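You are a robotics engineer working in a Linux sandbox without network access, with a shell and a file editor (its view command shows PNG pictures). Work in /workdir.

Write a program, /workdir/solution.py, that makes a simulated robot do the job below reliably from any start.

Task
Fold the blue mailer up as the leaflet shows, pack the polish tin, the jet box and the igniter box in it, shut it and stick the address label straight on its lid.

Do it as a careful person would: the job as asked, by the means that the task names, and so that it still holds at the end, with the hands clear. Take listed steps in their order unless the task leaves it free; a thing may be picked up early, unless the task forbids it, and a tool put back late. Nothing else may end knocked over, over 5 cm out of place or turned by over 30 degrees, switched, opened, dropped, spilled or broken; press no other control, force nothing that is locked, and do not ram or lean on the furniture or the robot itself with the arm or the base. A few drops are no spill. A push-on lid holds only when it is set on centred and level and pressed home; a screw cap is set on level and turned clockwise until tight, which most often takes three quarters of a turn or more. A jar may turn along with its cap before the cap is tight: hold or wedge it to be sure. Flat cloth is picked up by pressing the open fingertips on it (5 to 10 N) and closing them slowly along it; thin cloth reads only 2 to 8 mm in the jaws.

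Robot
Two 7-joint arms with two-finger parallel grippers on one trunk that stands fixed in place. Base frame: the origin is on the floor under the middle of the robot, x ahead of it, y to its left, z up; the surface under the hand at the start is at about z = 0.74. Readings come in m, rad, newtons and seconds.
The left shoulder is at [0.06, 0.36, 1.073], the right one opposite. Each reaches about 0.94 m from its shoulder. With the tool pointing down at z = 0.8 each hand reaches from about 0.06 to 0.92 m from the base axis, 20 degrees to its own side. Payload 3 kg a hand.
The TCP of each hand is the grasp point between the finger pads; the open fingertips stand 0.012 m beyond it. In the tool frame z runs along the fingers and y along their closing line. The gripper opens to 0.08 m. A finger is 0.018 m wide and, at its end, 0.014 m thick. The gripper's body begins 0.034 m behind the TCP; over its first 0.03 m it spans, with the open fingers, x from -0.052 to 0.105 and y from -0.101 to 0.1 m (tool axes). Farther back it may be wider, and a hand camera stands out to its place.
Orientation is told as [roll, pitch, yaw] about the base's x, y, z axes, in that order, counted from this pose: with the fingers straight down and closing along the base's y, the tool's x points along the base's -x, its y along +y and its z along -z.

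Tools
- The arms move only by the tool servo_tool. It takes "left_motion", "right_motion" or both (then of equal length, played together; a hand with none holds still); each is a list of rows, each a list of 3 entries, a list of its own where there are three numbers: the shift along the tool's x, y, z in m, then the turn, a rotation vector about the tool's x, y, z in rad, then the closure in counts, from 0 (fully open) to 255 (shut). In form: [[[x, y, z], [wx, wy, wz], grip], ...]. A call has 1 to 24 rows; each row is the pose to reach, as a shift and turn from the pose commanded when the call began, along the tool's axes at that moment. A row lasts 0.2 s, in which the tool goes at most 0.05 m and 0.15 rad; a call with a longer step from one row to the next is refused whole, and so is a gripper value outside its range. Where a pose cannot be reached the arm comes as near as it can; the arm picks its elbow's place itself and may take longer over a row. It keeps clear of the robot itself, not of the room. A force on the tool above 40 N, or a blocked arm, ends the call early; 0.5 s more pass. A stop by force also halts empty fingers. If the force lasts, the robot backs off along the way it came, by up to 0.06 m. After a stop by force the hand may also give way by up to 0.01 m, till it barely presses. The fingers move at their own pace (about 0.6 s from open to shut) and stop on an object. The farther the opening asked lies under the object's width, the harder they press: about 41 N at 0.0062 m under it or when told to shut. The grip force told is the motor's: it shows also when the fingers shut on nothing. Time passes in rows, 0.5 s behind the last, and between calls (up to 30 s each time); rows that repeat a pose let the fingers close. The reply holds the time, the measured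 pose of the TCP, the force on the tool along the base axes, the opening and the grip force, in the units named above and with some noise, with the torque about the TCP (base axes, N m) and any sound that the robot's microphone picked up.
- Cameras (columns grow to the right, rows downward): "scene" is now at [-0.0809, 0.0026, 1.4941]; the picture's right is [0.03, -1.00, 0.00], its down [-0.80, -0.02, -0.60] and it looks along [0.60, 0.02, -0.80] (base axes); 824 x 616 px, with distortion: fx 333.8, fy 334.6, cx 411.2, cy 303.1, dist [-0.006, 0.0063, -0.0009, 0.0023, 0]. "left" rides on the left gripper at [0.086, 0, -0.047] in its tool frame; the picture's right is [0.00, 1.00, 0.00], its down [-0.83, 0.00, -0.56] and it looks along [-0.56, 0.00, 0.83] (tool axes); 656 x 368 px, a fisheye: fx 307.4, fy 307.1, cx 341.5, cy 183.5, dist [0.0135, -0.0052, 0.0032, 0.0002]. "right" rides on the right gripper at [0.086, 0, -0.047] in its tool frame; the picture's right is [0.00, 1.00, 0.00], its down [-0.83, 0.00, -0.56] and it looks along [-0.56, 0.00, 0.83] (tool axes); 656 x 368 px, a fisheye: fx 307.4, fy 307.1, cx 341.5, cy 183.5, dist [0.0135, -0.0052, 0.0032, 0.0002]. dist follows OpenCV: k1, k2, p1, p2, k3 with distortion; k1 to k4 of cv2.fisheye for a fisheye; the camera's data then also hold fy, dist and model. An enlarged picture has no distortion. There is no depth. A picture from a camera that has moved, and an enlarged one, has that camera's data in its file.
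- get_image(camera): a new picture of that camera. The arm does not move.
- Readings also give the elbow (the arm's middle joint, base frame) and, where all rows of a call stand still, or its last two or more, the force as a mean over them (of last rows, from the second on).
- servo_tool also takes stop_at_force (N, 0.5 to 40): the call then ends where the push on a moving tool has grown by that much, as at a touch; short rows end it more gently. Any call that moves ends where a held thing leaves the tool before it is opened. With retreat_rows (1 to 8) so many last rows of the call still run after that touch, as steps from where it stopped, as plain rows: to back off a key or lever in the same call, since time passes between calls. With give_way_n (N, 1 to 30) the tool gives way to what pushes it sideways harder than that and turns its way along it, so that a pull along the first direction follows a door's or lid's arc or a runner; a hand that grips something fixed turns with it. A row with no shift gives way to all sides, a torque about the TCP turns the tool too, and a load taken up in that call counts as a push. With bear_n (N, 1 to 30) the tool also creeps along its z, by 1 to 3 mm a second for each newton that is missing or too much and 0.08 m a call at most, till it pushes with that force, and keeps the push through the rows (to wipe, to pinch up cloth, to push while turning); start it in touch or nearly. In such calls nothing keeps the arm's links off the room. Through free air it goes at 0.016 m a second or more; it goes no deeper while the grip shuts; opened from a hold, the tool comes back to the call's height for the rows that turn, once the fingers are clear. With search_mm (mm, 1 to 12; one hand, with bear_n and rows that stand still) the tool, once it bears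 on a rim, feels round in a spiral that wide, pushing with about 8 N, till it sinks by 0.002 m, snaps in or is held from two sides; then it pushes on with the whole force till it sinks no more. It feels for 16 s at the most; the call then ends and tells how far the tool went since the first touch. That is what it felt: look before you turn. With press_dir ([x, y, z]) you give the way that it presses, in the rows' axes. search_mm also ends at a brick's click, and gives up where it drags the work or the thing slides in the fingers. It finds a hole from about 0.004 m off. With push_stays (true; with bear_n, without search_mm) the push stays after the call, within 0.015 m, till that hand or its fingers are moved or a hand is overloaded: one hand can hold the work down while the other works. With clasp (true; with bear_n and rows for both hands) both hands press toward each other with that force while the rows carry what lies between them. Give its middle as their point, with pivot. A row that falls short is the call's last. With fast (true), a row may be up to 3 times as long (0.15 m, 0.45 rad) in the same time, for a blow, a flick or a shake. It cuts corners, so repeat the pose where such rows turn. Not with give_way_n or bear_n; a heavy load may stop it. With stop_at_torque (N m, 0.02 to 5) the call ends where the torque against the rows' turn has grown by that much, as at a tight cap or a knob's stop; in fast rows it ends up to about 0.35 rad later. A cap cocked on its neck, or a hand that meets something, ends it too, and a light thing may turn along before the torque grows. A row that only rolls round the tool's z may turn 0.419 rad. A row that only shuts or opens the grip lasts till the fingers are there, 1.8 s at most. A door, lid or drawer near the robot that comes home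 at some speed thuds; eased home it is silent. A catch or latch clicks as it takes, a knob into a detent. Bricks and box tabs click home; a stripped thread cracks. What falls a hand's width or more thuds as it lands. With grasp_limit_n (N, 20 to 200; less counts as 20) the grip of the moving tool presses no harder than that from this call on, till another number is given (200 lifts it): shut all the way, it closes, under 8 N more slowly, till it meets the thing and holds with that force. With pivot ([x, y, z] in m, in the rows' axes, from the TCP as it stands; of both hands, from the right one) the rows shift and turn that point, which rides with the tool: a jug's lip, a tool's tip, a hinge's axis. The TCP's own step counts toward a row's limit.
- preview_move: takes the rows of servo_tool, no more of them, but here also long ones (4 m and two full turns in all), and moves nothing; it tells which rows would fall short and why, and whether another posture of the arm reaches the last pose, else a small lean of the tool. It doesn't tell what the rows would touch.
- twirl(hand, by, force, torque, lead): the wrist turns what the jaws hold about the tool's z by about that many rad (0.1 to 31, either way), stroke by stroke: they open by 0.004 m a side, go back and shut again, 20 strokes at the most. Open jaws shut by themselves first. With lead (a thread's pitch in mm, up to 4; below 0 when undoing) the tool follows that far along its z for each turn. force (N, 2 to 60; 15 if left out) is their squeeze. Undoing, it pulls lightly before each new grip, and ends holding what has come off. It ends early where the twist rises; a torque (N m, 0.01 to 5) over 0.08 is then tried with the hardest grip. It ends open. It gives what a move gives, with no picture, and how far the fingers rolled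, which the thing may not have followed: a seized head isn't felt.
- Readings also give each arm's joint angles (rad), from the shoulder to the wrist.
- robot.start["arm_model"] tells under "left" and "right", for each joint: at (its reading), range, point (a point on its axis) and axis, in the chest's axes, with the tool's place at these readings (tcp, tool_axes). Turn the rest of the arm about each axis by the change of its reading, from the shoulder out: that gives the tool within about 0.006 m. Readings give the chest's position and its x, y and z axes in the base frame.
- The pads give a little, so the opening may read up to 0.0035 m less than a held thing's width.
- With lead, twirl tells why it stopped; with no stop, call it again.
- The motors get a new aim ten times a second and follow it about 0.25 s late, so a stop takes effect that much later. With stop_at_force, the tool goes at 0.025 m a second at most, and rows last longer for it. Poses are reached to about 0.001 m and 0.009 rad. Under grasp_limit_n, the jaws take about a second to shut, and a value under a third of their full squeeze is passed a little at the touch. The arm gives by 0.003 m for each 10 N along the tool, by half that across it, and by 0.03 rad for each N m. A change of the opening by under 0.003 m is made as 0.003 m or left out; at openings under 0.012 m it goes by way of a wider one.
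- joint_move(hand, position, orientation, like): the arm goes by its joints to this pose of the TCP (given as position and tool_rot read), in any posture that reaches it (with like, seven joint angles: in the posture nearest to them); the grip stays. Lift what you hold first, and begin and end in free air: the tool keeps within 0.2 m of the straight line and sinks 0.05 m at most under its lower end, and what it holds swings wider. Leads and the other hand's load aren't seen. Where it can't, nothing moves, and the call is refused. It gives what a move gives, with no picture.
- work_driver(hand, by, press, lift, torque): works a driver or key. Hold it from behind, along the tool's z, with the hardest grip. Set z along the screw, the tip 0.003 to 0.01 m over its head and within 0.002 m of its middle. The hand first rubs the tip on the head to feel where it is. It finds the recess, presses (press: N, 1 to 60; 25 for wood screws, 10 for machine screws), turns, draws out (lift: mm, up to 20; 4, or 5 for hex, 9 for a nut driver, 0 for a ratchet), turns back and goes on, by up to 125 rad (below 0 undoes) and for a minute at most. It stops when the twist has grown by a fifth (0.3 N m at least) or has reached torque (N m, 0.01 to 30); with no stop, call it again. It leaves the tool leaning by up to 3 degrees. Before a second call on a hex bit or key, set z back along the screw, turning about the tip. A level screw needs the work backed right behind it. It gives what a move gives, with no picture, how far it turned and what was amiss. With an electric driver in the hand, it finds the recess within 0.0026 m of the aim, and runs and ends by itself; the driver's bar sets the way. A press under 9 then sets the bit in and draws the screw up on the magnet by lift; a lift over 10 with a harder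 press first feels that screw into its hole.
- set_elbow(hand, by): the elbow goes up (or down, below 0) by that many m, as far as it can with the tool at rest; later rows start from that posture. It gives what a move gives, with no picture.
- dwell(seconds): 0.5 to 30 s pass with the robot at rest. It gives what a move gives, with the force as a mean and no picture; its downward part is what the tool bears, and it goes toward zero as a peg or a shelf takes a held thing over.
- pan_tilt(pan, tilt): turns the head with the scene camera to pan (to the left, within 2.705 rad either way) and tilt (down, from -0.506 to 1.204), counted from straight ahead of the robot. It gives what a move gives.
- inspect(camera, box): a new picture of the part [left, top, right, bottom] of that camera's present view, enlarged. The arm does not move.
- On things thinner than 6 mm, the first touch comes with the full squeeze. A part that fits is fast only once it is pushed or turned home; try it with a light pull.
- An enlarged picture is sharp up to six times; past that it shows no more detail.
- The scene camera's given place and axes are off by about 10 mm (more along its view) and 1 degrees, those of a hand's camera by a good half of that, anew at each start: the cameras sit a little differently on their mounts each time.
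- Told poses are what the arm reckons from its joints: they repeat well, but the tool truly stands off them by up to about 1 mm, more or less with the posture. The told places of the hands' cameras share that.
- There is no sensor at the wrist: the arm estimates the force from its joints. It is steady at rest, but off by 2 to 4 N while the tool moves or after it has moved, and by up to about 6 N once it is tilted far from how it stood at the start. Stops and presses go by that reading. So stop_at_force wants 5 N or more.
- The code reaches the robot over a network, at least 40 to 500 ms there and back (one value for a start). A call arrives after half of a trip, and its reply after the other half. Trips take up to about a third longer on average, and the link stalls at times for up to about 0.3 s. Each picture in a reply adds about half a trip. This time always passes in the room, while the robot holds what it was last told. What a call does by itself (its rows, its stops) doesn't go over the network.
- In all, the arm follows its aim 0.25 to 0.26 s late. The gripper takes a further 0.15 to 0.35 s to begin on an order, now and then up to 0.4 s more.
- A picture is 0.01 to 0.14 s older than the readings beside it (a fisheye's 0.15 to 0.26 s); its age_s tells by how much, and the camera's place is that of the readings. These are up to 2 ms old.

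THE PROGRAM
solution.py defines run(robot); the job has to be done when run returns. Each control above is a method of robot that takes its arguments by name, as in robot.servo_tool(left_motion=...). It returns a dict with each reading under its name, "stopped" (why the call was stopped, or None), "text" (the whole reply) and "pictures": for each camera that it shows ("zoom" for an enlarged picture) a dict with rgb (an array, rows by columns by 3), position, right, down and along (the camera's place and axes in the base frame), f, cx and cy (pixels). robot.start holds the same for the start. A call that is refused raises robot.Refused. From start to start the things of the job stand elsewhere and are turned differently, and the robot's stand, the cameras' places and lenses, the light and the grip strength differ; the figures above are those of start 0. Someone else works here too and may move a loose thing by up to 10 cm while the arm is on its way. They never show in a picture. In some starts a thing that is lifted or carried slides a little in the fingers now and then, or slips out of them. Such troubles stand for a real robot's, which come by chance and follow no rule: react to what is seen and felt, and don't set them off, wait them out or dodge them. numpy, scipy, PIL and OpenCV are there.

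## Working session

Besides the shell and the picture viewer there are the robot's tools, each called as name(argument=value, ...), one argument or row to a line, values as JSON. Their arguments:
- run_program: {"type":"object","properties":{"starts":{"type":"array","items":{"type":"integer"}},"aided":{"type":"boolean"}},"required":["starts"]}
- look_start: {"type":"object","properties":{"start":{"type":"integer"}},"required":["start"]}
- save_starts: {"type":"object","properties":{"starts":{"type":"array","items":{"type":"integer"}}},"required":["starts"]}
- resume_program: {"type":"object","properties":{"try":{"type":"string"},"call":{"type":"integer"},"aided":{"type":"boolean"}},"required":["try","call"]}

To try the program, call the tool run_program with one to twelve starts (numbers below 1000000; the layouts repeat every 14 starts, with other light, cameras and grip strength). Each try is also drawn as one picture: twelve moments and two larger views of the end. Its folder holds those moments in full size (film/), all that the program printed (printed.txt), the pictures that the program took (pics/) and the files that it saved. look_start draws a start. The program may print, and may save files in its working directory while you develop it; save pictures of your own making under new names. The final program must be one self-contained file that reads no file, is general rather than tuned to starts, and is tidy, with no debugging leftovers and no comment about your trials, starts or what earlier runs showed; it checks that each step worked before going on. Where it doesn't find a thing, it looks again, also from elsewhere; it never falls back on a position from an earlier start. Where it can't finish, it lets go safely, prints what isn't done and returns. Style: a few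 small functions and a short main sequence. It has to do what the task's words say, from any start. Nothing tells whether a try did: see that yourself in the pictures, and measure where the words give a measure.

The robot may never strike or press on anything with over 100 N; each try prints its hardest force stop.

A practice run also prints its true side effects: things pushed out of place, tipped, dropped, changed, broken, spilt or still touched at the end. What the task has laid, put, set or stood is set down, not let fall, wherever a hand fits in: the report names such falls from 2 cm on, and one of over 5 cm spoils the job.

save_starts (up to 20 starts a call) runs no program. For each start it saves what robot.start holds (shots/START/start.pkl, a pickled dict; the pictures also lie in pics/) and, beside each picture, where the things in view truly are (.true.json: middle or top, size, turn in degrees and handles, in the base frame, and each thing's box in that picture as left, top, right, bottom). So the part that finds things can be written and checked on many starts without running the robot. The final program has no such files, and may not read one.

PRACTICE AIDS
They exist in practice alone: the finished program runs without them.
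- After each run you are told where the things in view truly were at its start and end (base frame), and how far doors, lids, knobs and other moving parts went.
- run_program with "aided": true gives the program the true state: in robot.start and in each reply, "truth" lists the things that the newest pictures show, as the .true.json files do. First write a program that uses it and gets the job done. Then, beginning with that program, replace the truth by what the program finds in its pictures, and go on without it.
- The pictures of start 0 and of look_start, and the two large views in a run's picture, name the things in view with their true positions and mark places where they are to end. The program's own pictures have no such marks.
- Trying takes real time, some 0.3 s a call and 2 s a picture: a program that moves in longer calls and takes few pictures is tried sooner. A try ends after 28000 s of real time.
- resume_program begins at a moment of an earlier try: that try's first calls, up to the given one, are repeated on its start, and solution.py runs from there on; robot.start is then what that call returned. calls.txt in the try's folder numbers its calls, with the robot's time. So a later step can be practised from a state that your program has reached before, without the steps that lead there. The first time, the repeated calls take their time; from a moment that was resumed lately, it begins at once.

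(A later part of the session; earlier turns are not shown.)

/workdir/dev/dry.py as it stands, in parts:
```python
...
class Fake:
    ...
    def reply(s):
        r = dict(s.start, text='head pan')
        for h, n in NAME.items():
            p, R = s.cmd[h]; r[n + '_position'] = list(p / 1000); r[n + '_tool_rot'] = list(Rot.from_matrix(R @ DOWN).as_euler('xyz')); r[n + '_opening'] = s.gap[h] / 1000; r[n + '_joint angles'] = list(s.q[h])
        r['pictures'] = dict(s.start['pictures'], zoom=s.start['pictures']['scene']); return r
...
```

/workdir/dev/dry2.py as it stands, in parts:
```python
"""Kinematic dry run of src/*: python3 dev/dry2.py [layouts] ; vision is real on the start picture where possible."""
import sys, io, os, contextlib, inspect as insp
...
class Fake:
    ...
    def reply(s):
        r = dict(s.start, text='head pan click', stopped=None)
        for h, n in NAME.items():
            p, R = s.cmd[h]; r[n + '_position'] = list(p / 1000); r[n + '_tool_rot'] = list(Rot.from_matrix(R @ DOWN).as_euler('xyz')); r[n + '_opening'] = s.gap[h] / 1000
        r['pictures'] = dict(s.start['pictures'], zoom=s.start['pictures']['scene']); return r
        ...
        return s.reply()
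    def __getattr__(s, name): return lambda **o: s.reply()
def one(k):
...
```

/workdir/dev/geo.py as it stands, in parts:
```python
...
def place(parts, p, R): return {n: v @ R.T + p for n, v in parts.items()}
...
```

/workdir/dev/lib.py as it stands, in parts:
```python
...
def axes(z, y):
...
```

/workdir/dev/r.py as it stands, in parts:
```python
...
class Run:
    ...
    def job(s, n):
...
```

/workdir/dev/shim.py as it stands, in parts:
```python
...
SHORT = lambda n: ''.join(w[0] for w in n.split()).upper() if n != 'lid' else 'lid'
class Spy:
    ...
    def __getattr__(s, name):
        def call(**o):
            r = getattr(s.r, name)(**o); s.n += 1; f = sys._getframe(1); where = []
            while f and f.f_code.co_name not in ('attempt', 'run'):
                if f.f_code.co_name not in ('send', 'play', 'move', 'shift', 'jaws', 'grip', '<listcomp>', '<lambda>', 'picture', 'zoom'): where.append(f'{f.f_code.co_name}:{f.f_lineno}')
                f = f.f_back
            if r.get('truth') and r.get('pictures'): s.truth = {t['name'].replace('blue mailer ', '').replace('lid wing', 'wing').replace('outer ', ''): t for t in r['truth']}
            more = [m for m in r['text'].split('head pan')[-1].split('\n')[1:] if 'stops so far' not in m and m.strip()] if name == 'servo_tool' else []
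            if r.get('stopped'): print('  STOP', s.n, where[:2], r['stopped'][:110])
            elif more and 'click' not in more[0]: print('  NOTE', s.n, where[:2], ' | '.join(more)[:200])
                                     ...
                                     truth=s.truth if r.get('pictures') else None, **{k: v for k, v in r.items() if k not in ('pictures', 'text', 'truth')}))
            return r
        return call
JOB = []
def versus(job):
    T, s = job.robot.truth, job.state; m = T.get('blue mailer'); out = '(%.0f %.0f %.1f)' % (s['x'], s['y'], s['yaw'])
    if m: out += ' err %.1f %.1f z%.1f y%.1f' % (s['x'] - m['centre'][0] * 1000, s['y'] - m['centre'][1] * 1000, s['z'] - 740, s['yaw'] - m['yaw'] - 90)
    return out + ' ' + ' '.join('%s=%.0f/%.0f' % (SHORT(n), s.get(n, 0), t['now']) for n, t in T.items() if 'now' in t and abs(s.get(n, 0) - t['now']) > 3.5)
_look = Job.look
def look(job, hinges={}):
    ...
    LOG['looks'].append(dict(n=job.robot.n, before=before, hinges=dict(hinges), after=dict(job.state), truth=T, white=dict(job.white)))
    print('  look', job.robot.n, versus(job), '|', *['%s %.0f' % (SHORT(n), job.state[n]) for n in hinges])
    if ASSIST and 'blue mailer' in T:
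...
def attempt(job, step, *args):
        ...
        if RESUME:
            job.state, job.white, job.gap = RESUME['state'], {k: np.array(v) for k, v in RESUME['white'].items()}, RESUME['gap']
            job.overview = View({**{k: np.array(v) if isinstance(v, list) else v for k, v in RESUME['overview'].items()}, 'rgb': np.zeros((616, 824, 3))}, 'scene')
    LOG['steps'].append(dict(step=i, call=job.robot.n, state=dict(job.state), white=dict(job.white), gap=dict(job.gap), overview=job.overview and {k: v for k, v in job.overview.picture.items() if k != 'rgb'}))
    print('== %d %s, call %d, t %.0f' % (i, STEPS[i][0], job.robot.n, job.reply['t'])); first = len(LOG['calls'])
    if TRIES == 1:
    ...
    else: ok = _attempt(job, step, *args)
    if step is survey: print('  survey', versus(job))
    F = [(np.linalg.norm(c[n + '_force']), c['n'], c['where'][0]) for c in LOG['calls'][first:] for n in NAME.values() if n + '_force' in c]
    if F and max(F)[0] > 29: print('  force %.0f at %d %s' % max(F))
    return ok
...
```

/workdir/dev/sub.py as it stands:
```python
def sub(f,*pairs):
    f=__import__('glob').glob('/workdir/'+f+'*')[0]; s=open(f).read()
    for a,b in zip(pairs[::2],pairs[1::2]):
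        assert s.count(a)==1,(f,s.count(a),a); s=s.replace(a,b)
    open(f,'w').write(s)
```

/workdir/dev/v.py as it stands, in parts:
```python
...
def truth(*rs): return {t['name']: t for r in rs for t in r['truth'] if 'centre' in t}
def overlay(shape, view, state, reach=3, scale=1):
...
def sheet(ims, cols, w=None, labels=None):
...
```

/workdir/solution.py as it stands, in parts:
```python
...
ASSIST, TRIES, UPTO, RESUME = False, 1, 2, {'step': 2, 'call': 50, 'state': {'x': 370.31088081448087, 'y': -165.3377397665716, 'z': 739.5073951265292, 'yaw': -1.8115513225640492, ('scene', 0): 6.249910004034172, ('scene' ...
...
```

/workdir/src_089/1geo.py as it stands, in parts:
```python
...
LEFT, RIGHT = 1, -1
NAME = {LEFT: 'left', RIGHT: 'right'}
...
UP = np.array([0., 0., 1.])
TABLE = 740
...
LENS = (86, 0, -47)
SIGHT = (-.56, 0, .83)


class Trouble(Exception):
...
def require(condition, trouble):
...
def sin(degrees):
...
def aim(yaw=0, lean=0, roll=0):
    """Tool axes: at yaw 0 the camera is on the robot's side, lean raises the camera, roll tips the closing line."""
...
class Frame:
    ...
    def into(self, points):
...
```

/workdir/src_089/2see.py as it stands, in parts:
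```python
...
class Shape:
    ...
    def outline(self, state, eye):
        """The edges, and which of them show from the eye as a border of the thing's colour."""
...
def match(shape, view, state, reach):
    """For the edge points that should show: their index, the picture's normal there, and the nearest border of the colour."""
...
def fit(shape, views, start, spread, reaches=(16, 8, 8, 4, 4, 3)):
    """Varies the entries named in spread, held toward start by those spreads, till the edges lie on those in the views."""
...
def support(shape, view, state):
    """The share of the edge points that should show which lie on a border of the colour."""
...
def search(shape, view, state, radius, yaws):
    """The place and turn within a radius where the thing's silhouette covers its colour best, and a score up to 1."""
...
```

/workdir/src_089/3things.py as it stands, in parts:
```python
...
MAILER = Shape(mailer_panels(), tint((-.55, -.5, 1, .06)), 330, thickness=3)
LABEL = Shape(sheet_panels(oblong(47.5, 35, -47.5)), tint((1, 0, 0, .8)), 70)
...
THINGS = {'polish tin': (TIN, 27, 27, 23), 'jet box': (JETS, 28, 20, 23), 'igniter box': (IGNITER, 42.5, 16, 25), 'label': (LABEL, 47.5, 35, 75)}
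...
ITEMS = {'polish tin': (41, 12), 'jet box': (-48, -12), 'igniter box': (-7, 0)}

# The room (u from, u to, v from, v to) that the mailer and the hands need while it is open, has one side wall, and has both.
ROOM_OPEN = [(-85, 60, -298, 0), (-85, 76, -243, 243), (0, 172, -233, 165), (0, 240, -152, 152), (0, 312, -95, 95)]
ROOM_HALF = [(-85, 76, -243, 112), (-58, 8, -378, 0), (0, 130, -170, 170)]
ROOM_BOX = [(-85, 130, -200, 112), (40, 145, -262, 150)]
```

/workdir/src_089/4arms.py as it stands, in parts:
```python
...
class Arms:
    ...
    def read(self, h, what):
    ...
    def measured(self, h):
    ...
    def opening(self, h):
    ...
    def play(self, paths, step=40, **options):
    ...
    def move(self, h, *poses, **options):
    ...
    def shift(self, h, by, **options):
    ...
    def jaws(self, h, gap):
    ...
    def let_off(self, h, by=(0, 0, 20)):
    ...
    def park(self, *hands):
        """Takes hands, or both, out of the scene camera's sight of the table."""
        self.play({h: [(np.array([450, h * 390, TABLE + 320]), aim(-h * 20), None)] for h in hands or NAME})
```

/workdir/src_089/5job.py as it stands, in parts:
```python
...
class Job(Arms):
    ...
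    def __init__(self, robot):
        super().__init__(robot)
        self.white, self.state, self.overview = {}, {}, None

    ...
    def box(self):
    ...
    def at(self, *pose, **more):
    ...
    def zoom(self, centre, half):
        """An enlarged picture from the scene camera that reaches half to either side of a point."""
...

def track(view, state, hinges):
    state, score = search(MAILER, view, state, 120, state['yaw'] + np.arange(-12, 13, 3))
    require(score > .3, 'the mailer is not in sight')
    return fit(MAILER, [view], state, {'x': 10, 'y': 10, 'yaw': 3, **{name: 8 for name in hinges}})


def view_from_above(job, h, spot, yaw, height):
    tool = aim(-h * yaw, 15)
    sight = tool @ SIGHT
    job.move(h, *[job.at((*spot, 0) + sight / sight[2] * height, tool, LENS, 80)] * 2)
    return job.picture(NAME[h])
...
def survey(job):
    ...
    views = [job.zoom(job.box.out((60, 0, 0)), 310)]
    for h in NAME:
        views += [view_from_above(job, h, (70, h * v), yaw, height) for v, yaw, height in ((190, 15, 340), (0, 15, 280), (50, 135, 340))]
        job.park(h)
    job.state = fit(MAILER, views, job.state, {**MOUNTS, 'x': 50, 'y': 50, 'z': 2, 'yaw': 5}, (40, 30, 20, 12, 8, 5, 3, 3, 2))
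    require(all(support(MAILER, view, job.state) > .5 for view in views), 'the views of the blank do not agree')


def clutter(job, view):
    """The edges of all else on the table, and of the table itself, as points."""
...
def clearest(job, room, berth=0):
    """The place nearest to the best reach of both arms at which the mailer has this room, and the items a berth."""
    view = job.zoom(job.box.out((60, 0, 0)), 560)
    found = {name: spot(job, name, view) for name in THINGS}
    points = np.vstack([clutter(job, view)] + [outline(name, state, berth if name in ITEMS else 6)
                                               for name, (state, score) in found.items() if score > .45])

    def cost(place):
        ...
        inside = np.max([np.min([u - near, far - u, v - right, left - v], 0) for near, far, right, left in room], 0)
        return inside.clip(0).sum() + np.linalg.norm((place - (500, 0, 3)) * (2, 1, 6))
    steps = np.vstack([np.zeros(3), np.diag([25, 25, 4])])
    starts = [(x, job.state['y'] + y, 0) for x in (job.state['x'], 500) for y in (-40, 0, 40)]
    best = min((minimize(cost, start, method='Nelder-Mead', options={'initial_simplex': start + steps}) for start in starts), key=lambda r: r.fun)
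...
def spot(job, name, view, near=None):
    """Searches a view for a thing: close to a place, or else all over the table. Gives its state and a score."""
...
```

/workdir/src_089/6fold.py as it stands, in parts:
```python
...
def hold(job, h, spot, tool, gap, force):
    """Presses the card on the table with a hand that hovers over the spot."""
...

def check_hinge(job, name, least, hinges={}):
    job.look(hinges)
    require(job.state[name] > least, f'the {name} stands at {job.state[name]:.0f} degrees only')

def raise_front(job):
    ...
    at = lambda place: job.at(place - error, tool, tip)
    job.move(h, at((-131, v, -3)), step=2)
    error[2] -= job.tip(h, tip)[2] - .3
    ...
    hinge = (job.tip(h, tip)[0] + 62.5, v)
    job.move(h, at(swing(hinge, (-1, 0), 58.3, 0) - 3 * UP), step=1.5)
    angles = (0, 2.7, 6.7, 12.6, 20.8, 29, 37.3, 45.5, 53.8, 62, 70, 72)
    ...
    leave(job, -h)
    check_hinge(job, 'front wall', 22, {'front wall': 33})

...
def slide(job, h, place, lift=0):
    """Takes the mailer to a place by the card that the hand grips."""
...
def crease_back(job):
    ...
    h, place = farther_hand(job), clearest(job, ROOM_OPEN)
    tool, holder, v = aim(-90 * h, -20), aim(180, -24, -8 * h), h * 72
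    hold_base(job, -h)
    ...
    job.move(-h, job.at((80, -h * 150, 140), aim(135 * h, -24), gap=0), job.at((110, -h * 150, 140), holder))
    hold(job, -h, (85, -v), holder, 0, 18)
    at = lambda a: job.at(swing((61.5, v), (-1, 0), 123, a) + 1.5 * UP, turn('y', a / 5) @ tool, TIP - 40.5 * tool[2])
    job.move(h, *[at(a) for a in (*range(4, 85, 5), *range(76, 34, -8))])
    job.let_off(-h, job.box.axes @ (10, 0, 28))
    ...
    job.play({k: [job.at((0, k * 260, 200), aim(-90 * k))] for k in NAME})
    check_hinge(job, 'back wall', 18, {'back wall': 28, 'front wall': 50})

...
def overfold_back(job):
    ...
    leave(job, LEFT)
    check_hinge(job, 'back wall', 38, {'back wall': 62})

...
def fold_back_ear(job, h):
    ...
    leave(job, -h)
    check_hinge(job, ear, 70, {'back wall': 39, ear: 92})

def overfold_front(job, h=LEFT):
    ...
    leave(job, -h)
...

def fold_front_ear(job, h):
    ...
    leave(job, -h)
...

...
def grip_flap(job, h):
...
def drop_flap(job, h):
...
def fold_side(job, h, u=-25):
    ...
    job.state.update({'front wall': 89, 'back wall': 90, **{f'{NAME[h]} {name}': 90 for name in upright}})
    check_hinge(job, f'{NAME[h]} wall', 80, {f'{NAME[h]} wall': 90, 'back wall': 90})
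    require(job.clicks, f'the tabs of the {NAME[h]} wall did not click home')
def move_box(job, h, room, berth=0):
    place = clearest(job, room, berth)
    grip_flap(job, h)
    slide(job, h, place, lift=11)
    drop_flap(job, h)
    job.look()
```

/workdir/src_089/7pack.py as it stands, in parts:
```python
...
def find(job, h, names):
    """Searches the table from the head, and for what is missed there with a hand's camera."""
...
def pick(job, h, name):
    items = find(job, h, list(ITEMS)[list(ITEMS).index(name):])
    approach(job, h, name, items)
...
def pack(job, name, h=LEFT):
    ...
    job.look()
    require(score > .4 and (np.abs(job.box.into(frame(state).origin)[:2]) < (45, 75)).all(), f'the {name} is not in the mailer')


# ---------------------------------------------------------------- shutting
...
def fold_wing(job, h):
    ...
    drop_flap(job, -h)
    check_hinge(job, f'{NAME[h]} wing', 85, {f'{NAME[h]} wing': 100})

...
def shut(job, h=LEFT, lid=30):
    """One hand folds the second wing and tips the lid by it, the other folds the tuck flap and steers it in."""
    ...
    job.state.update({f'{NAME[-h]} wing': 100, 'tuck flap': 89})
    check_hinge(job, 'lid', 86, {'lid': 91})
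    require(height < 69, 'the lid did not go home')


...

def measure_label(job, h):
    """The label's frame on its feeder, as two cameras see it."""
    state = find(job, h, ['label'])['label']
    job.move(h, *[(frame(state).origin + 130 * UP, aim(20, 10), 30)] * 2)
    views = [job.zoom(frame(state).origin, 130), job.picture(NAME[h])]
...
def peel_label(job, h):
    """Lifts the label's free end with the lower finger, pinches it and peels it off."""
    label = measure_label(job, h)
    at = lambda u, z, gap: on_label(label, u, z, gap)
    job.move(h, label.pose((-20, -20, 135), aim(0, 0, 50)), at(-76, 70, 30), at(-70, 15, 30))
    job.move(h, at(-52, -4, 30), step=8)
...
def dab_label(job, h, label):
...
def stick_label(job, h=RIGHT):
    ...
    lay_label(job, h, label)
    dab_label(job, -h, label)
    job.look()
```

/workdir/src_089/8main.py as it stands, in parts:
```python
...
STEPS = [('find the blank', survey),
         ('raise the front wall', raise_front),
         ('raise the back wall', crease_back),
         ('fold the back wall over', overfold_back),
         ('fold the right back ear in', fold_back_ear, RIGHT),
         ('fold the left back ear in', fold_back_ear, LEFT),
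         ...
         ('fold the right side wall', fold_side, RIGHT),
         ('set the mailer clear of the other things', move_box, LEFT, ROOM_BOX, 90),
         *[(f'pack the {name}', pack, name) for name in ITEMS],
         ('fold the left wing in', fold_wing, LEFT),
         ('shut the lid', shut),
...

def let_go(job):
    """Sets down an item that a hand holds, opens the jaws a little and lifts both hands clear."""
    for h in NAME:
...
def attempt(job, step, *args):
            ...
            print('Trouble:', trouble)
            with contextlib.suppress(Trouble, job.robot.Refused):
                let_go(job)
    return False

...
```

View /workdir/a.png

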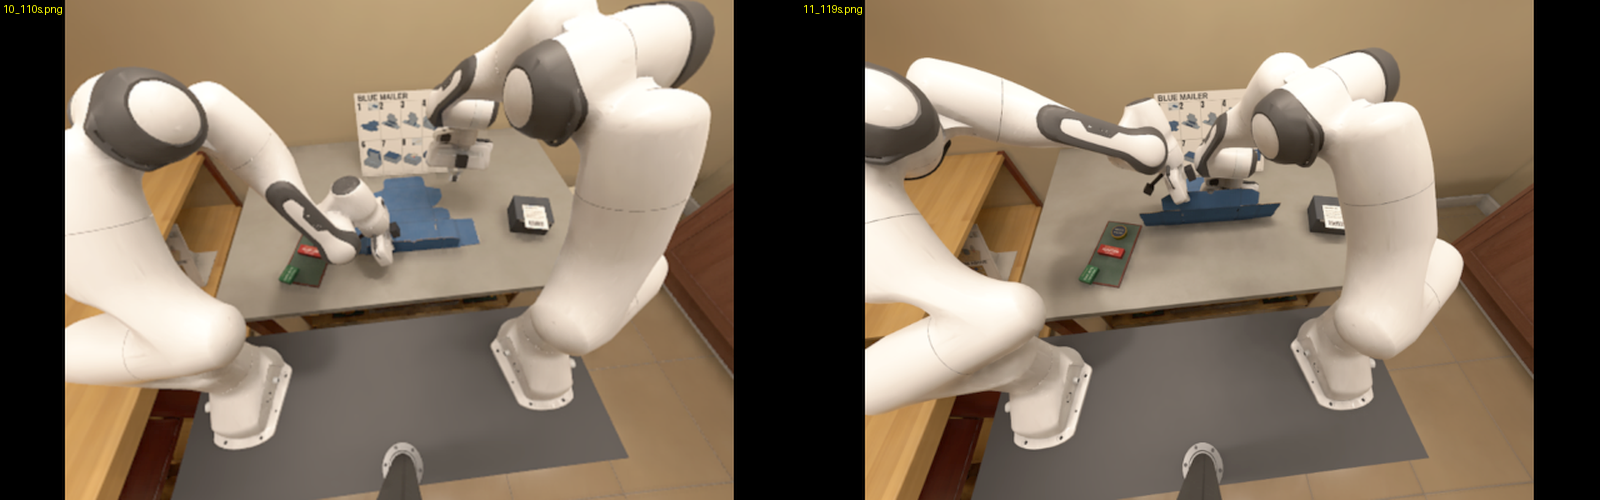

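```bash
cd /workdir && python3 - <<'EOF'
exec(open('dev/sub.py').read())
sub('src/1', "SIGHT = (-.56, 0, .83)\n", "SIGHT = (-.56, 0, .83)\nPOSTURE = [0, -.47, 0, 2.58, 0, 1.04, 0]\n")
sub('src/4', '''        """Takes hands, or both, out of the scene camera's sight of the table."""
        self.play({h: [(np.array([450, h * 390, TABLE + 320]), aim(-h * 20), None)] for h in hands or NAME})
''', '''        """Takes hands, or both, out of the scene camera's sight of the table, and their elbows back up."""
        self.play({h: [(np.array([450, h * 390, TABLE + 320]), aim(-h * 20), None)] for h in hands or NAME})
        for h in hands or NAME:
            if abs(self.read(h, 'joint angles')[0]) > .3:
                self.reply = self.robot.joint_move(hand=NAME[h], position=self.read(h, 'position').tolist(),
                                                   orientation=self.read(h, 'tool_rot').tolist(), like=POSTURE)
                self.goal[h] = self.measured(h)
''')
sub('src/5', "self.white, self.state, self.overview = {}, {}, None", "self.white, self.state, self.overview, self.clutter, self.loose = {}, {}, None, None, list(THINGS)",
"""'the views of the blank do not agree')
""", """'the views of the blank do not agree')
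    job.clutter = clutter(job, job.zoom(job.box.out((60, 0, 0)), 560))
""",
'''    """The place nearest to the best reach of both arms at which the mailer has this room, and the items a berth."""
    view = job.zoom(job.box.out((60, 0, 0)), 560)
    found = {name: spot(job, name, view) for name in THINGS}
    points = np.vstack([clutter(job, view)] + [outline(name, state, berth if name in ITEMS else 6)
                                               for name, (state, score) in found.items() if score > .45])
''', '''    """The place nearest to the best reach of both arms at which the mailer has this room, and the items a berth."""
    view = job.zoom(job.box.out((60, 0, 0)), 560)
    found = {name: spot(job, name, view) for name in job.loose}
    points = np.vstack([job.clutter] + [outline(name, state, berth if name in ITEMS else 6) for name, (state, score) in found.items() if score > .45])
''', "np.linalg.norm((place - (500, 0, 3)) * (2, 1, 6))", "np.sum(((place - (490, 0, 2)) / (4, 10, 1.2)) ** 2)",
"for x in (job.state['x'], 500) for y in (-40, 0, 40)]", "for x in (job.state['x'], 490) for y in (-60, 0, 60)]")
sub('src/3', """ROOM_BOX = [(-85, 130, -200, 112), (40, 145, -262, 150)]""", """ROOM_PACK = [(-75, 85, -112, 112), (50, 75, -145, 145)]
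ROOM_SHUT = [(-75, 130, -200, 112), (40, 145, -262, 100)]""",
"while it is open, has one side wall, and has both.", "while it is open, half folded, packed and shut.")
sub('src/6', "job.move(h, at((-131, v, -3)), step=2)", "job.move(h, at((-131, v, 2)))\n    job.move(h, at((-131, v, -2.5)), step=.6)",
"- 3 * UP), step=1.5)", "- 3 * UP), step=.8)",
"aim(180, -24, -8 * h), h * 72", "aim(180, -24, -8 * h), h * 80", "hold(job, -h, (85, -v), holder, 0, 18)", "hold(job, -h, (85, -h * 88), holder, 0, 18)",
"(*range(4, 85, 5), *range(76, 34, -8))", "(*range(5, 81, 5), *range(72, 34, -8))",
"""    place = clearest(job, room, berth)
    grip_flap(job, h)
    slide(job, h, place, lift=11)
    drop_flap(job, h)
    job.look()""", """    place = clearest(job, room, berth)
    if np.linalg.norm([(place[key] - job.state[key]) * weight for key, weight in (('x', 1), ('y', 1), ('yaw', 4))]) > 20:
        grip_flap(job, h)
        slide(job, h, place, lift=11)
        drop_flap(job, h)
        job.look()""")
sub('src/7', "items = find(job, h, list(ITEMS)[list(ITEMS).index(name):])", "items = find(job, h, [item for item in ITEMS if item in job.loose])",
"""f'the {name} is not in the mailer')
""", """f'the {name} is not in the mailer')
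    job.loose.remove(name)
""")
sub('src/8', "('set the mailer clear of the other things', move_box, LEFT, ROOM_BOX, 90),", "('set the mailer clear of the items', move_box, LEFT, ROOM_PACK, 90),",
"         ('fold the left wing in'", "         ('set the mailer clear of the label feeder', move_box, LEFT, ROOM_SHUT),\n         ('fold the left wing in'",
"""    for h in NAME:
        if job.gap[h] == 0 and job.opening(h) > 20:
            job.shift(h, (TABLE + 15 - job.goal[h][0][2]) * UP, step=5, stop_at_force=8)
        job.jaws(h, min(job.opening(h) + 10, 80))
        job.let_off(h, max(TABLE + 270 - job.goal[h][0][2], 1) * UP)
    job.park()
""", """    for h in sorted(NAME, key=lambda h: -job.goal[h][0][2]):
        with contextlib.suppress(Trouble, job.robot.Refused):
            if job.gap[h] == 0 and job.opening(h) > 20:
                job.shift(h, (TABLE + 15 - job.goal[h][0][2]) * UP, step=5, stop_at_force=8)
            job.jaws(h, min(job.opening(h) + 10, 80))
            job.let_off(h, (0, h * 5, 20))
            job.shift(h, (0, h * 30, max(TABLE + 270 - job.goal[h][0][2], 1)))
            job.park(h)
""", """            with contextlib.suppress(Trouble, job.robot.Refused):
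                let_go(job)
""", """            let_go(job)
""")
sub('dev/shim', "job.state, job.white, job.gap = RESUME['state']", "job.loose, job.clutter = RESUME['loose'], np.array(RESUME['clutter'])\n            job.state, job.white, job.gap = RESUME['state']",
"gap=dict(job.gap), overview", "gap=dict(job.gap), loose=list(job.loose), clutter=None if job.clutter is None else job.clutter.round(), overview")
EOF
cat > t.py <<'EOF'
exec(open('dev/r.py').read())
def agreement(view, state, reach=3):
    off = match(MAILER, view, state, reach)[3]
    return 2*np.isfinite(off).sum()-len(off)
import time
for pat in ('090_start15','090_start18'):
    R=Run(pat); Ls=R.L['looks']
    for i,l in enumerate(Ls):
        if not l['hinges']: continue
        out=[]
        for lk in (l, Ls[i-1] if i else None):
            if lk is None: continue
            v=R.view(lk['n']); s={**lk['after'],**l['hinges']}
            for name in l['hinges']:
                t=time.time(); A=np.arange(-30,125,2); sc=np.array([agreement(v,{**s,name:a}) for a in A]); b=A[sc.argmax()]; s[name]=b
                far=sc[abs(A-b)>14].max()
                tr=lk['truth'].get(name,{}).get('now',lk['after'].get(name,0))
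                out.append('%s %d/%.0f(+%d)'%(''.join(w[0] for w in name.split()),b,tr,sc.max()-far))
            out.append('||')
        print(l['n'],*out,'%.1fs'%(time.time()-t))
EOF
python3 t.py
```

```text
35 fw 32/32(+195) || 0.5s
61 bw 30/29(+283) fw 52/51(+90) || bw 0/-0(+360) fw 32/32(+195) || 0.6s
75 bw 60/62(+302) || bw 30/29(+283) || 0.6s
89 bw 48/44(+277) rbe 90/90(+56) || bw 60/62(+272) rbe -2/-0(+16) || 0.5s
103 bw 48/44(+243) lbe 92/93(+40) || bw 48/44(+261) lbe -6/0(+1) || 0.5s
117 fw 86/86(+126) lfe -14/-14(+60) rfe -16/-14(+60) || fw 52/51(+48) lfe 0/0(+10) rfe 0/0(+7) || 0.6s
131 fw 86/85(+67) lfe 90/91(+18) || fw 86/86(+29) lfe -14/-14(+60) || 0.6s
145 fw 88/87(+20) rfe 90/90(+18) || fw 124/85(+14) rfe 34/-14(+0) || 0.5s
175 lw 88/88(+106) bw 90/89(+311) || lw 0/0(+135) bw 46/44(+244) || 0.5s
211 rw 90/90(+97) bw 90/90(+258) || rw 0/0(+132) bw 90/89(+292) || 0.5s
35 fw 32/33(+196) || 0.6s
61 bw 30/29(+381) fw 52/51(+61) || bw 0/0(+375) fw 32/33(+196) || 0.5s
75 bw 62/64(+281) || bw 30/29(+381) || 0.5s
89 bw 46/45(+250) rbe 90/91(+45) || bw 64/64(+235) rbe -4/0(+49) || 0.6s
103 bw 48/45(+244) lbe 90/91(+55) || bw 46/45(+223) lbe -4/-0(+1) || 0.5s
117 fw 86/86(+118) lfe -14/-13(+64) rfe -14/-14(+58) || fw 124/51(+26) lfe 34/0(+0) rfe 54/0(+0) || 0.6s
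131 fw 86/86(+88) lfe 90/90(+18) || fw 86/86(+51) lfe -14/-13(+64) || 0.5s
145 fw 84/86(+7) rfe 92/93(+19) || fw 124/86(+14) rfe 54/-14(+0) || 0.6s
175 lw 88/90(+98) bw 90/90(+337) || lw 0/0(+112) bw 48/45(+242) || 0.5s
211 rw 88/90(+88) bw 90/90(+274) || rw 0/0(+174) bw 90/90(+328) || 0.5s
311 lw 96/96(+34) || lw 0/0(+64) || 0.5s
```

```bash
cd /workdir && python3 - <<'EOF'
exec(open('dev/sub.py').read())
sub('src/5', '''def track(view, state, hinges):
    state, score = search(MAILER, view, state, 120, state['yaw'] + np.arange(-12, 13, 3))
    require(score > .3, 'the mailer is not in sight')
''', '''def track(view, state, hinges):
    """Finds the mailer near its last place, and tries the hinges at all angles up to a little over the ones in the state."""
    def agreement(state):
        return np.where(np.isfinite(match(MAILER, view, state, 3)[3]), 1, -1).sum()
    state, score = search(MAILER, view, state, 120, state['yaw'] + np.arange(-12, 13, 3))
    require(score > .3, 'the mailer is not in sight')
    state = fit(MAILER, [view], state, {'x': 10, 'y': 10, 'yaw': 3})
    for name in hinges:
        state = max(({**state, name: angle} for angle in np.arange(state[name] + 12, -30, -2)), key=agreement)
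''')
EOF
cat > t.py <<'EOF'
exec(open('dev/r.py').read())
for pat in ('090_start15','090_start18','089','086'):
    R=Run(pat); Ls=R.L['looks']; print(pat)
    for i,l in enumerate(Ls):
        if not l['hinges']: continue
        out=[]
        for lk in (l, Ls[i-1] if i else None):
            if lk is None: continue
            s=track(R.view(lk['n']),{**l['before'],**l['hinges']},l['hinges']); m=lk['truth'].get('blue mailer')
            for name in l['hinges']:
                tr=lk['truth'].get(name,{}).get('now',lk['after'].get(name,0))
                out.append('%s %.0f/%.0f'%(''.join(w[0] for w in name.split()),s[name],tr))
            if m: out.append('(%.1f %.1f %.1f)'%(s['x']-m['centre'][0]*1000,s['y']-m['centre'][1]*1000,s['yaw']-90-m['yaw']))
            out.append('||')
        print(l['n'],*out)
EOF
python3 t.py
```

```text
090_start15
35 fw 32/32 (0.4 0.3 0.4) ||
61 bw 29/29 fw 51/51 (0.4 0.7 -0.3) || bw 43/-0 fw 49/32 (-21.3 1.7 0.4) ||
75 bw 62/62 (0.4 0.8 -0.4) || bw 29/29 (0.4 0.7 -0.3) ||
89 bw 44/44 rbe 90/90 (0.7 0.7 -0.3) || bw 62/62 rbe -0/-0 (0.4 0.8 -0.4) ||
103 bw 44/44 lbe 93/93 (-0.2 0.5 -0.3) || bw 44/44 lbe -2/0 (0.7 0.8 -0.3) ||
117 fw 86/86 lfe -14/-14 rfe -14/-14 (0.5 0.8 0.3) || fw 51/51 lfe 0/0 rfe 0/0 (-0.3 0.5 -0.3) ||
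131 fw 85/85 lfe 91/91 (0.7 0.8 0.3) || fw 86/86 lfe -14/-14 (0.5 0.8 0.3) ||
145 fw 87/87 rfe 91/90 (-0.0 0.4 0.1) || fw 53/85 rfe 69/-14 (0.5 0.8 0.3) ||
175 lw 88/88 bw 89/89 (1.1 -0.1 -0.1) || lw -2/0 bw 45/44 (0.1 0.3 0.1) ||
211 rw 89/90 bw 90/90 (1.3 0.6 0.0) || rw -2/0 bw 89/89 (0.6 0.4 0.1) ||
090_start18
35 fw 33/33 (0.2 0.9 0.1) ||
61 bw 29/29 fw 51/51 (0.9 1.3 -0.2) || bw -0/0 fw 33/33 (0.3 0.9 0.1) ||
75 bw 64/64 (0.9 1.2 -0.2) || bw 29/29 (0.8 1.3 -0.2) ||
89 bw 45/45 rbe 91/91 (0.5 1.1 -0.1) || bw 64/64 rbe 1/0 (0.9 1.1 -0.2) ||
103 bw 45/45 lbe 91/91 (0.2 1.3 0.0) || bw 45/45 lbe -1/-0 (0.5 1.2 -0.1) ||
117 fw 86/86 lfe -13/-13 rfe -14/-14 (0.8 1.1 -0.3) || fw 51/51 lfe 0/0 rfe 0/0 (0.2 1.3 0.0) ||
131 fw 86/86 lfe 91/90 (0.7 1.2 -0.4) || fw 86/86 lfe -13/-13 (0.8 1.1 -0.3) ||
145 fw 86/86 rfe 93/93 (0.2 1.0 -0.2) || fw 86/86 rfe -14/-14 (0.7 1.2 -0.4) ||
175 lw 89/90 bw 90/90 (1.2 1.0 -0.1) || lw -2/0 bw 46/45 (0.5 0.8 -0.3) ||
211 rw 90/90 bw 90/90 (0.9 1.5 -0.4) || rw -3/0 bw 90/90 (1.4 1.4 0.4) ||
311 lw 95/96 (0.8 0.8 0.2) || lw 1/0 (1.2 0.9 -0.1) ||
089
117 fw 87/87 lfe -17/-17 rfe -16/-16 (-0.2 -0.1 0.2) ||
131 fw 85/85 lfe 92/90 (-0.1 0.5 0.1) || fw 87/87 lfe -17/-17 (-0.2 -0.0 0.2) ||
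145 fw 86/86 rfe 89/89 (-0.2 0.4 0.2) || fw 85/85 rfe -16/-16 (-0.1 0.5 0.1) ||
180 lw 89/90 bw 90/90 (0.2 0.0 -0.0) || lw -2/0 bw 46/39 (0.3 0.3 0.1) ||
221 rw 90/90 bw 91/91 (0.6 0.0 -0.1) || rw -3/0 bw 90/90 (0.9 0.2 -0.1) ||
311 lw 96/96 (0.4 0.7 0.1) || lw -2/0 (-0.4 0.7 0.4) ||
335 l 74/91 (-0.3 0.1 -0.3) || l 81/-0 (0.7 0.4 0.1) ||
086
144 fw 81/81 rfe 90/90 (-0.7 0.6 0.2) ||
184 lw 47/52 bw 64/94 (1.0 0.1 0.1) || lw -2/0 bw 46/39 (-0.1 0.7 -0.0) ||
```

```bash
cd /workdir && python3 - <<'EOF'
exec(open('dev/sub.py').read())
sub('dev/dry2', "    def __getattr__(s, name): return lambda **o: s.reply()", """    def joint_move(s, hand, like, **o):
        h = LEFT if hand == 'left' else RIGHT; s.q[h] = s.arms[h].ik(s.cmd[h][0] / 1000, s.cmd[h][1], np.array(like, float), 30)[0]; return s.reply()
    def __getattr__(s, name): return lambda **o: s.reply()""",
"r[n + '_opening'] = s.gap[h] / 1000", "r[n + '_opening'] = s.gap[h] / 1000; r[n + '_joint angles'] = list(s.q[h])",
"""job.park(h)
    E['STEPS']""", """job.park(h)
        job.clutter = E['clutter'](job, None)
    E['STEPS']""")
EOF
python3 dev/dry2.py
```

```text
0 [424.0, 26.0, 5.0] [489, 23, 2] [482, 50, -3] [490, 0, 2] [490, 0, 2]
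1 [515.0, -117.0, -2.0] [490, -53, 2] [490, 0, 2] [490, -17, 2] [490, 0, 2]
2 [477.0, -56.0, -4.0] [490, -29, 2] [490, 0, 2] [490, -1, 2] [490, 0, 2]
3 [466.0, -48.0, -1.0] [490, 0, 2] [484, 26, -2] [490, 0, 2] [490, 0, 2]
4 [522.0, 85.0, -10.0] [474, 63, 0] [480, 46, -1] [490, 0, 2] [489, 86, 4]
5 [423.0, 25.0, -6.0] [471, 48, -7] [475, 10, -6] [490, 0, 2] [490, 12, 2]
6 [565.0, 17.0, 1.0] [495, 0, 0] [497, -1, 1] [490, 0, 2] [490, 0, 2]
7 [442.0, 20.0, 0.0] [490, 9, 2] [482, 44, -3] [490, 0, 2] [490, 0, 2]
8 [366.0, -165.0, -1.0] [461, -100, -3] [490, -32, 2] [497, -28, 0] [490, 0, 2]
9 [528.0, 4.0, -3.0] [490, 0, 2] [490, 0, 2] [490, 0, 2] [490, 0, 2]
10 [418.0, 77.0, -1.0] [483, 68, 0] [474, 11, -6] [490, 0, 2] [490, 36, 2]
11 [519.0, -56.0, 8.0] [490, -32, 1] [490, 0, 2] [490, -12, 2] [490, 0, 2]
12 [426.0, 80.0, 0.0] [468, 80, -8] [471, 52, -8] [490, 0, 2] [493, 39, 4]
13 [572.0, 24.0, -1.0] [502, 0, 0] [502, 0, 0] [494, 0, 1] [494, 0, 1]
raise_front:590 r joint 0.18 j4 in 0,5,7,10,12
raise_front:606>check_hinge:581>park:407 r joint 0.2 j4 in 0,5,8,7,10,12
crease_back:632>pinch_front:612 r joint 0.2 j4 in 5,0,7,10
fold_front_ear:721 l joint 0.17 j4 in 4,10,0,3,7,9,5,12,2,11,1,6
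fold_front_ear:725 l body/LBE 1  in all
fold_front_ear:725 r body/RBE 1  in all
pack:887>pick:875>approach:863 l joint 0.15 j4 in 7,0,12,5,10,2,8,3
pack:887>pick:878 l joint 0.13 j4 in 8,0,5,7,10,12,2,3
pack:887>pick:879 l joint 0.17 j4 in 8,0,5,10,12,7
pack:887>pick:879 l pad+/board 3  in 0,8
pack:887>pick:881 l joint 0.13 j4 in 8,0,5,7,10,12,2,3
pack:888 l joint 0.15 j4 in 7,10,5,12,0,8,2
pack:892 l body/RWT 1  in all
pack:892 l body/RIW 3  in all
pack:892 l body/ROW 3  in all
fold_front_ear:721 r joint 0.11 j4 in 8,5,12,1,4,11,2
pack:888 l body/LLW 1  in 3
stick_label:1040>peel_label:1005 r joint 0.1 j4 in 12,4,3,5
overfold_front:704 l joint 0.22 j4 in 12,4,10
stick_label:1040>peel_label:1006 r joint 0.2 j5 in 4,12
stick_label:1040>peel_label:1007 r joint 0.24 j5 in 4,12
stick_label:1040>peel_label:1008 r joint 0.22 j5 in 4,12
stick_label:1040>peel_label:1009 r joint 0.19 j4 in 12,4
fold_side:807>lift_side:772 r joint 0.2 j4 in 10,12,5
raise_front:589>hold_base:558 r joint 0.2 j4 in 8
raise_front:590 l joint 0.23 j4 in 8
raise_front:605>leave:573 r joint 0.23 j4 in 8
raise_front:606>check_hinge:581>park:407 l joint 0.24 j4 in 8
crease_back:631>hold_base:558 r joint 0.2 j4 in 8
crease_back:632>pinch_front:612 l joint 0.24 j4 in 8
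crease_back:634 r joint 0.23 j4 in 8
fold_back_ear:689 arms 19 w/w in 8
fold_front_ear:727>check_hinge:581>park:407 r joint 0.24 j4 in 8
stick_label:1042>lay_label:1017 r joint 0.22 j4 in 12,8
calls, rows (298, 2078)
```

```bash
cd /workdir && cat > t.py <<'EOF'
exec(open('dev/r.py').read())
R=Run('089'); l=[l for l in R.L['looks'] if l['n']==335][0]; v=R.view(335); s={**l['after'],'lid':91.5}
print({k:round(x) for k,x in s.items() if isinstance(k,str)})
for a in range(70,104,3):
    off=match(MAILER,v,{**s,'lid':a},3)[3]; print(a,len(off),np.isfinite(off).sum(),end=' | ')
v2=R.view(377)
sheet([overlay(MAILER,v,s,3,2)[400:1000,450:1250],overlay(MAILER,v,{**s,'lid':74},3,2)[400:1000,450:1250],overlay(MAILER,v2,{**R.L['looks'][-1]['after'],'lid':91.5},3,2)[400:1000,450:1250]],3,600)
EOF
python3 t.py
```

```text
{'x': 525, 'y': 128, 'z': 740, 'yaw': -2, 'front wall': 89, 'back wall': 90, 'right back ear': 90, 'left back ear': 90, 'left front ear': 90, 'right front ear': 90, 'left wall': 90, 'left wall top': 90, 'left inner wall': 90, 'right wall': 90, 'right wall top': 90, 'right inner wall': 90, 'left wing': 96, 'right wing': 100, 'tuck flap': 89, 'lid': 92}
70 345 264 | 73 344 265 | 76 395 306 | 79 389 302 | 82 386 302 | 85 389 302 | 88 395 302 | 91 388 302 | 94 388 302 | 97 388 302 | 100 388 302 | 103 388 302 | 
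```

View /workdir/a.png

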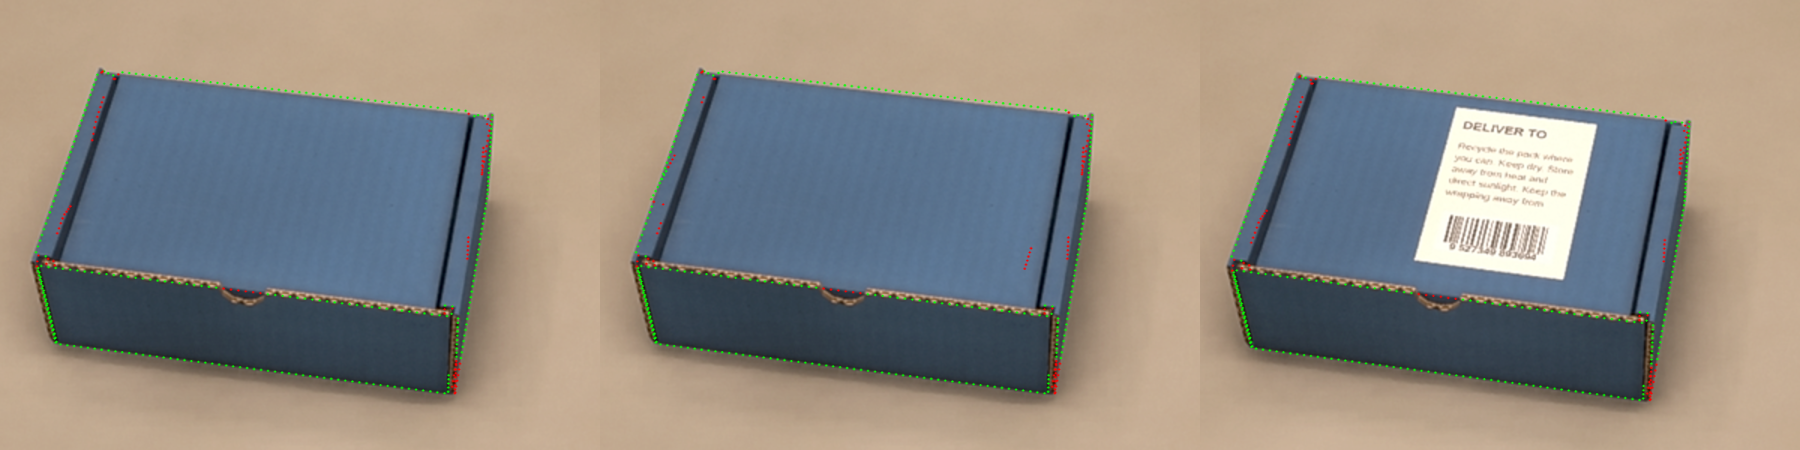

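```bash
cd /workdir && python3 - <<'EOF'
exec(open('dev/sub.py').read())
sub('src/6', """def check_hinge(job, name, least, hinges={}):
    job.look(hinges)
""", """def check_hinge(job, name, expected, least, others={}):
    job.look({name: expected, **others})
""", "check_hinge(job, 'front wall', 22, {'front wall': 33})", "check_hinge(job, 'front wall', 33, 22)",
"check_hinge(job, 'back wall', 18, {'back wall': 28, 'front wall': 50})", "check_hinge(job, 'back wall', 28, 18, {'front wall': 50})",
"check_hinge(job, 'back wall', 38, {'back wall': 62})", "check_hinge(job, 'back wall', 62, 38)",
"check_hinge(job, ear, 70, {'back wall': 39, ear: 92})", "job.state[ear] = 92\n    job.look({'back wall': 45})\n    check_hinge(job, ear, 92, 70)",
"check_hinge(job, 'front wall', 70, {'front wall': 87, 'left front ear': -16, 'right front ear': -16})", "check_hinge(job, 'front wall', 87, 80, {'left front ear': -15, 'right front ear': -15})",
"check_hinge(job, ear, 70, {'front wall': 87, ear: 89})", "check_hinge(job, ear, 90, 70, {'front wall': 86})",
"check_hinge(job, f'{NAME[h]} wall', 80, {f'{NAME[h]} wall': 90, 'back wall': 90})", "check_hinge(job, f'{NAME[h]} wall', 90, 80, {'back wall': 90})")
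sub('src/6', "job.state[ear] = 92\n    job.look({'back wall': 45})\n    check_hinge(job, ear, 92, 70)", "check_hinge(job, ear, 92, 70, {'back wall': 45})",
'''def check_hinge(job, name, expected, least, others={}):
    job.look({name: expected, **others})
''', '''def check_hinge(job, name, expected, least, others={}):
    job.look({**others, name: expected})
''')
sub('src/7', "check_hinge(job, f'{NAME[h]} wing', 85, {f'{NAME[h]} wing': 100})", "check_hinge(job, f'{NAME[h]} wing', 98, 85)",
"""    check_hinge(job, 'lid', 86, {'lid': 91})
    require(height < 69, 'the lid did not go home')
""", """    check_hinge(job, 'lid', 91, 65)
    require(height < 69, 'the lid did not go home')
    job.state['lid'] = 91
""",
'''def measure_label(job, h):
    """The label's frame on its feeder, as two cameras see it."""
    state = find(job, h, ['label'])['label']
''', '''def measure_label(job, h):
    """The label's frame, as two cameras see it."""
    state = find(job, h, ['label'])['label']
''', """    label = measure_label(job, h)
    at =""", """    label = measure_label(job, h)
    require(np.linalg.norm(job.box.into(label.origin)[:2]) > 110, 'the label is no longer on its feeder')
    at =""", """    dab_label(job, -h, label)
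    job.look()
""", """    dab_label(job, -h, label)
    job.look()
    seen = measure_label(job, h)
    job.park()
    require((np.abs(job.box.into(seen.origin) - (0, -20, 65)) < (13, 20, 6)).all(), 'the label is not in its place on the shut lid')
    require(abs(seen.axes[:, 0] @ job.box.axes[:, 1]) < sin(5), 'the label is not straight')
""")
sub('dev/shim', """    print('  look', job.robot.n, versus(job), '|', *['%s %.0f' % (SHORT(n), job.state[n]) for n in hinges])""",
"""    print('', versus(job), *['%s%.0f' % (SHORT(n), job.state[n]) for n in hinges], end=';')""",
"""out = '(%.0f %.0f %.1f)' % (s['x'], s['y'], s['yaw'])
    if m: out += ' err %.1f %.1f z%.1f y%.1f' % (s['x'] - m['centre'][0] * 1000, s['y'] - m['centre'][1] * 1000, s['z'] - 740, s['yaw'] - m['yaw'] - 90)
""", """now = np.array([s['x'], s['y'], s['yaw']]); out = '(%.0f %.0f %.0f)' % tuple(now) if (abs(now - LAST[0]) > (5, 5, 2)).any() else ''; LAST[0] = now
    e = m and np.array([s['x'] - m['centre'][0] * 1000, s['y'] - m['centre'][1] * 1000, s['z'] - 740, s['yaw'] - m['yaw'] - 90])
    if m and (abs(e) > (1.7, 1.7, 1, .8)).any(): out += ' ERR %.1f %.1f z%.1f y%.1f' % tuple(e)
""", "JOB = []\n", "JOB, LAST = [], [0]\n",
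"print('== %d %s, call %d, t %.0f' % (i, STEPS[i][0], job.robot.n, job.reply['t']));", "print('\\n' * (i % 6 == 0) + ' #%d@%d' % (i, job.robot.n), end='');",
"print('  survey', versus(job))", "print('', versus(job), end='')",
"if F and max(F)[0] > 29: print('  force %.0f at %d %s' % max(F))", "if F and max(F)[0] > 31: print(' force %.0f at %d %s' % max(F))",
"if r.get('stopped'): print('  STOP', s.n, where[:2], r['stopped'][:110])", "if r.get('stopped'): print('  STOP', s.n, where[:2], r['stopped'][:75])")
s=open('dev/shim.py').read()+'''_measure_label = measure_label
def measure_label(job, h):
    F = _measure_label(job, h); t = job.robot.truth.get('address label'); yaw = np.degrees(np.arctan2(F.axes[1, 0], F.axes[0, 0]))
    print(' label', job.box.into(F.origin).round(), round(yaw - job.state['yaw'], 1), t and ['err', (F.origin - np.array(t['centre']) * 1000).round(1).tolist(), round(yaw - 90 - t['yaw'], 1)], end=''); return F
'''
open('dev/shim.py','w').write(s)
EOF
cat > t.py <<'EOF'
exec(open('dev/r.py').read())
R=Run('089'); v=R.view(377); j=R.job(377); j.state=R.L['looks'][-1]['after']
s,sc=spot(j,'label',v); print(sc,[round(s[k],1) for k in ('x','y','z','yaw')])
s=fit(LABEL,[v],s,{'x': 10, 'y': 10, 'z': 4, 'yaw': 6}, (12, 8, 6, 4, 3, 3)); print([round(s[k],1) for k in ('x','y','z','yaw')],support(LABEL,v,s))
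EOF
python3 t.py; ./build tries
```

```text
0.6922016 [np.float64(520.0), np.float64(106.5), 814.8, 0]
[np.float64(519.9), np.float64(107.3), np.float64(811.2), np.float64(-2.6)] 0.7891566265060241
```

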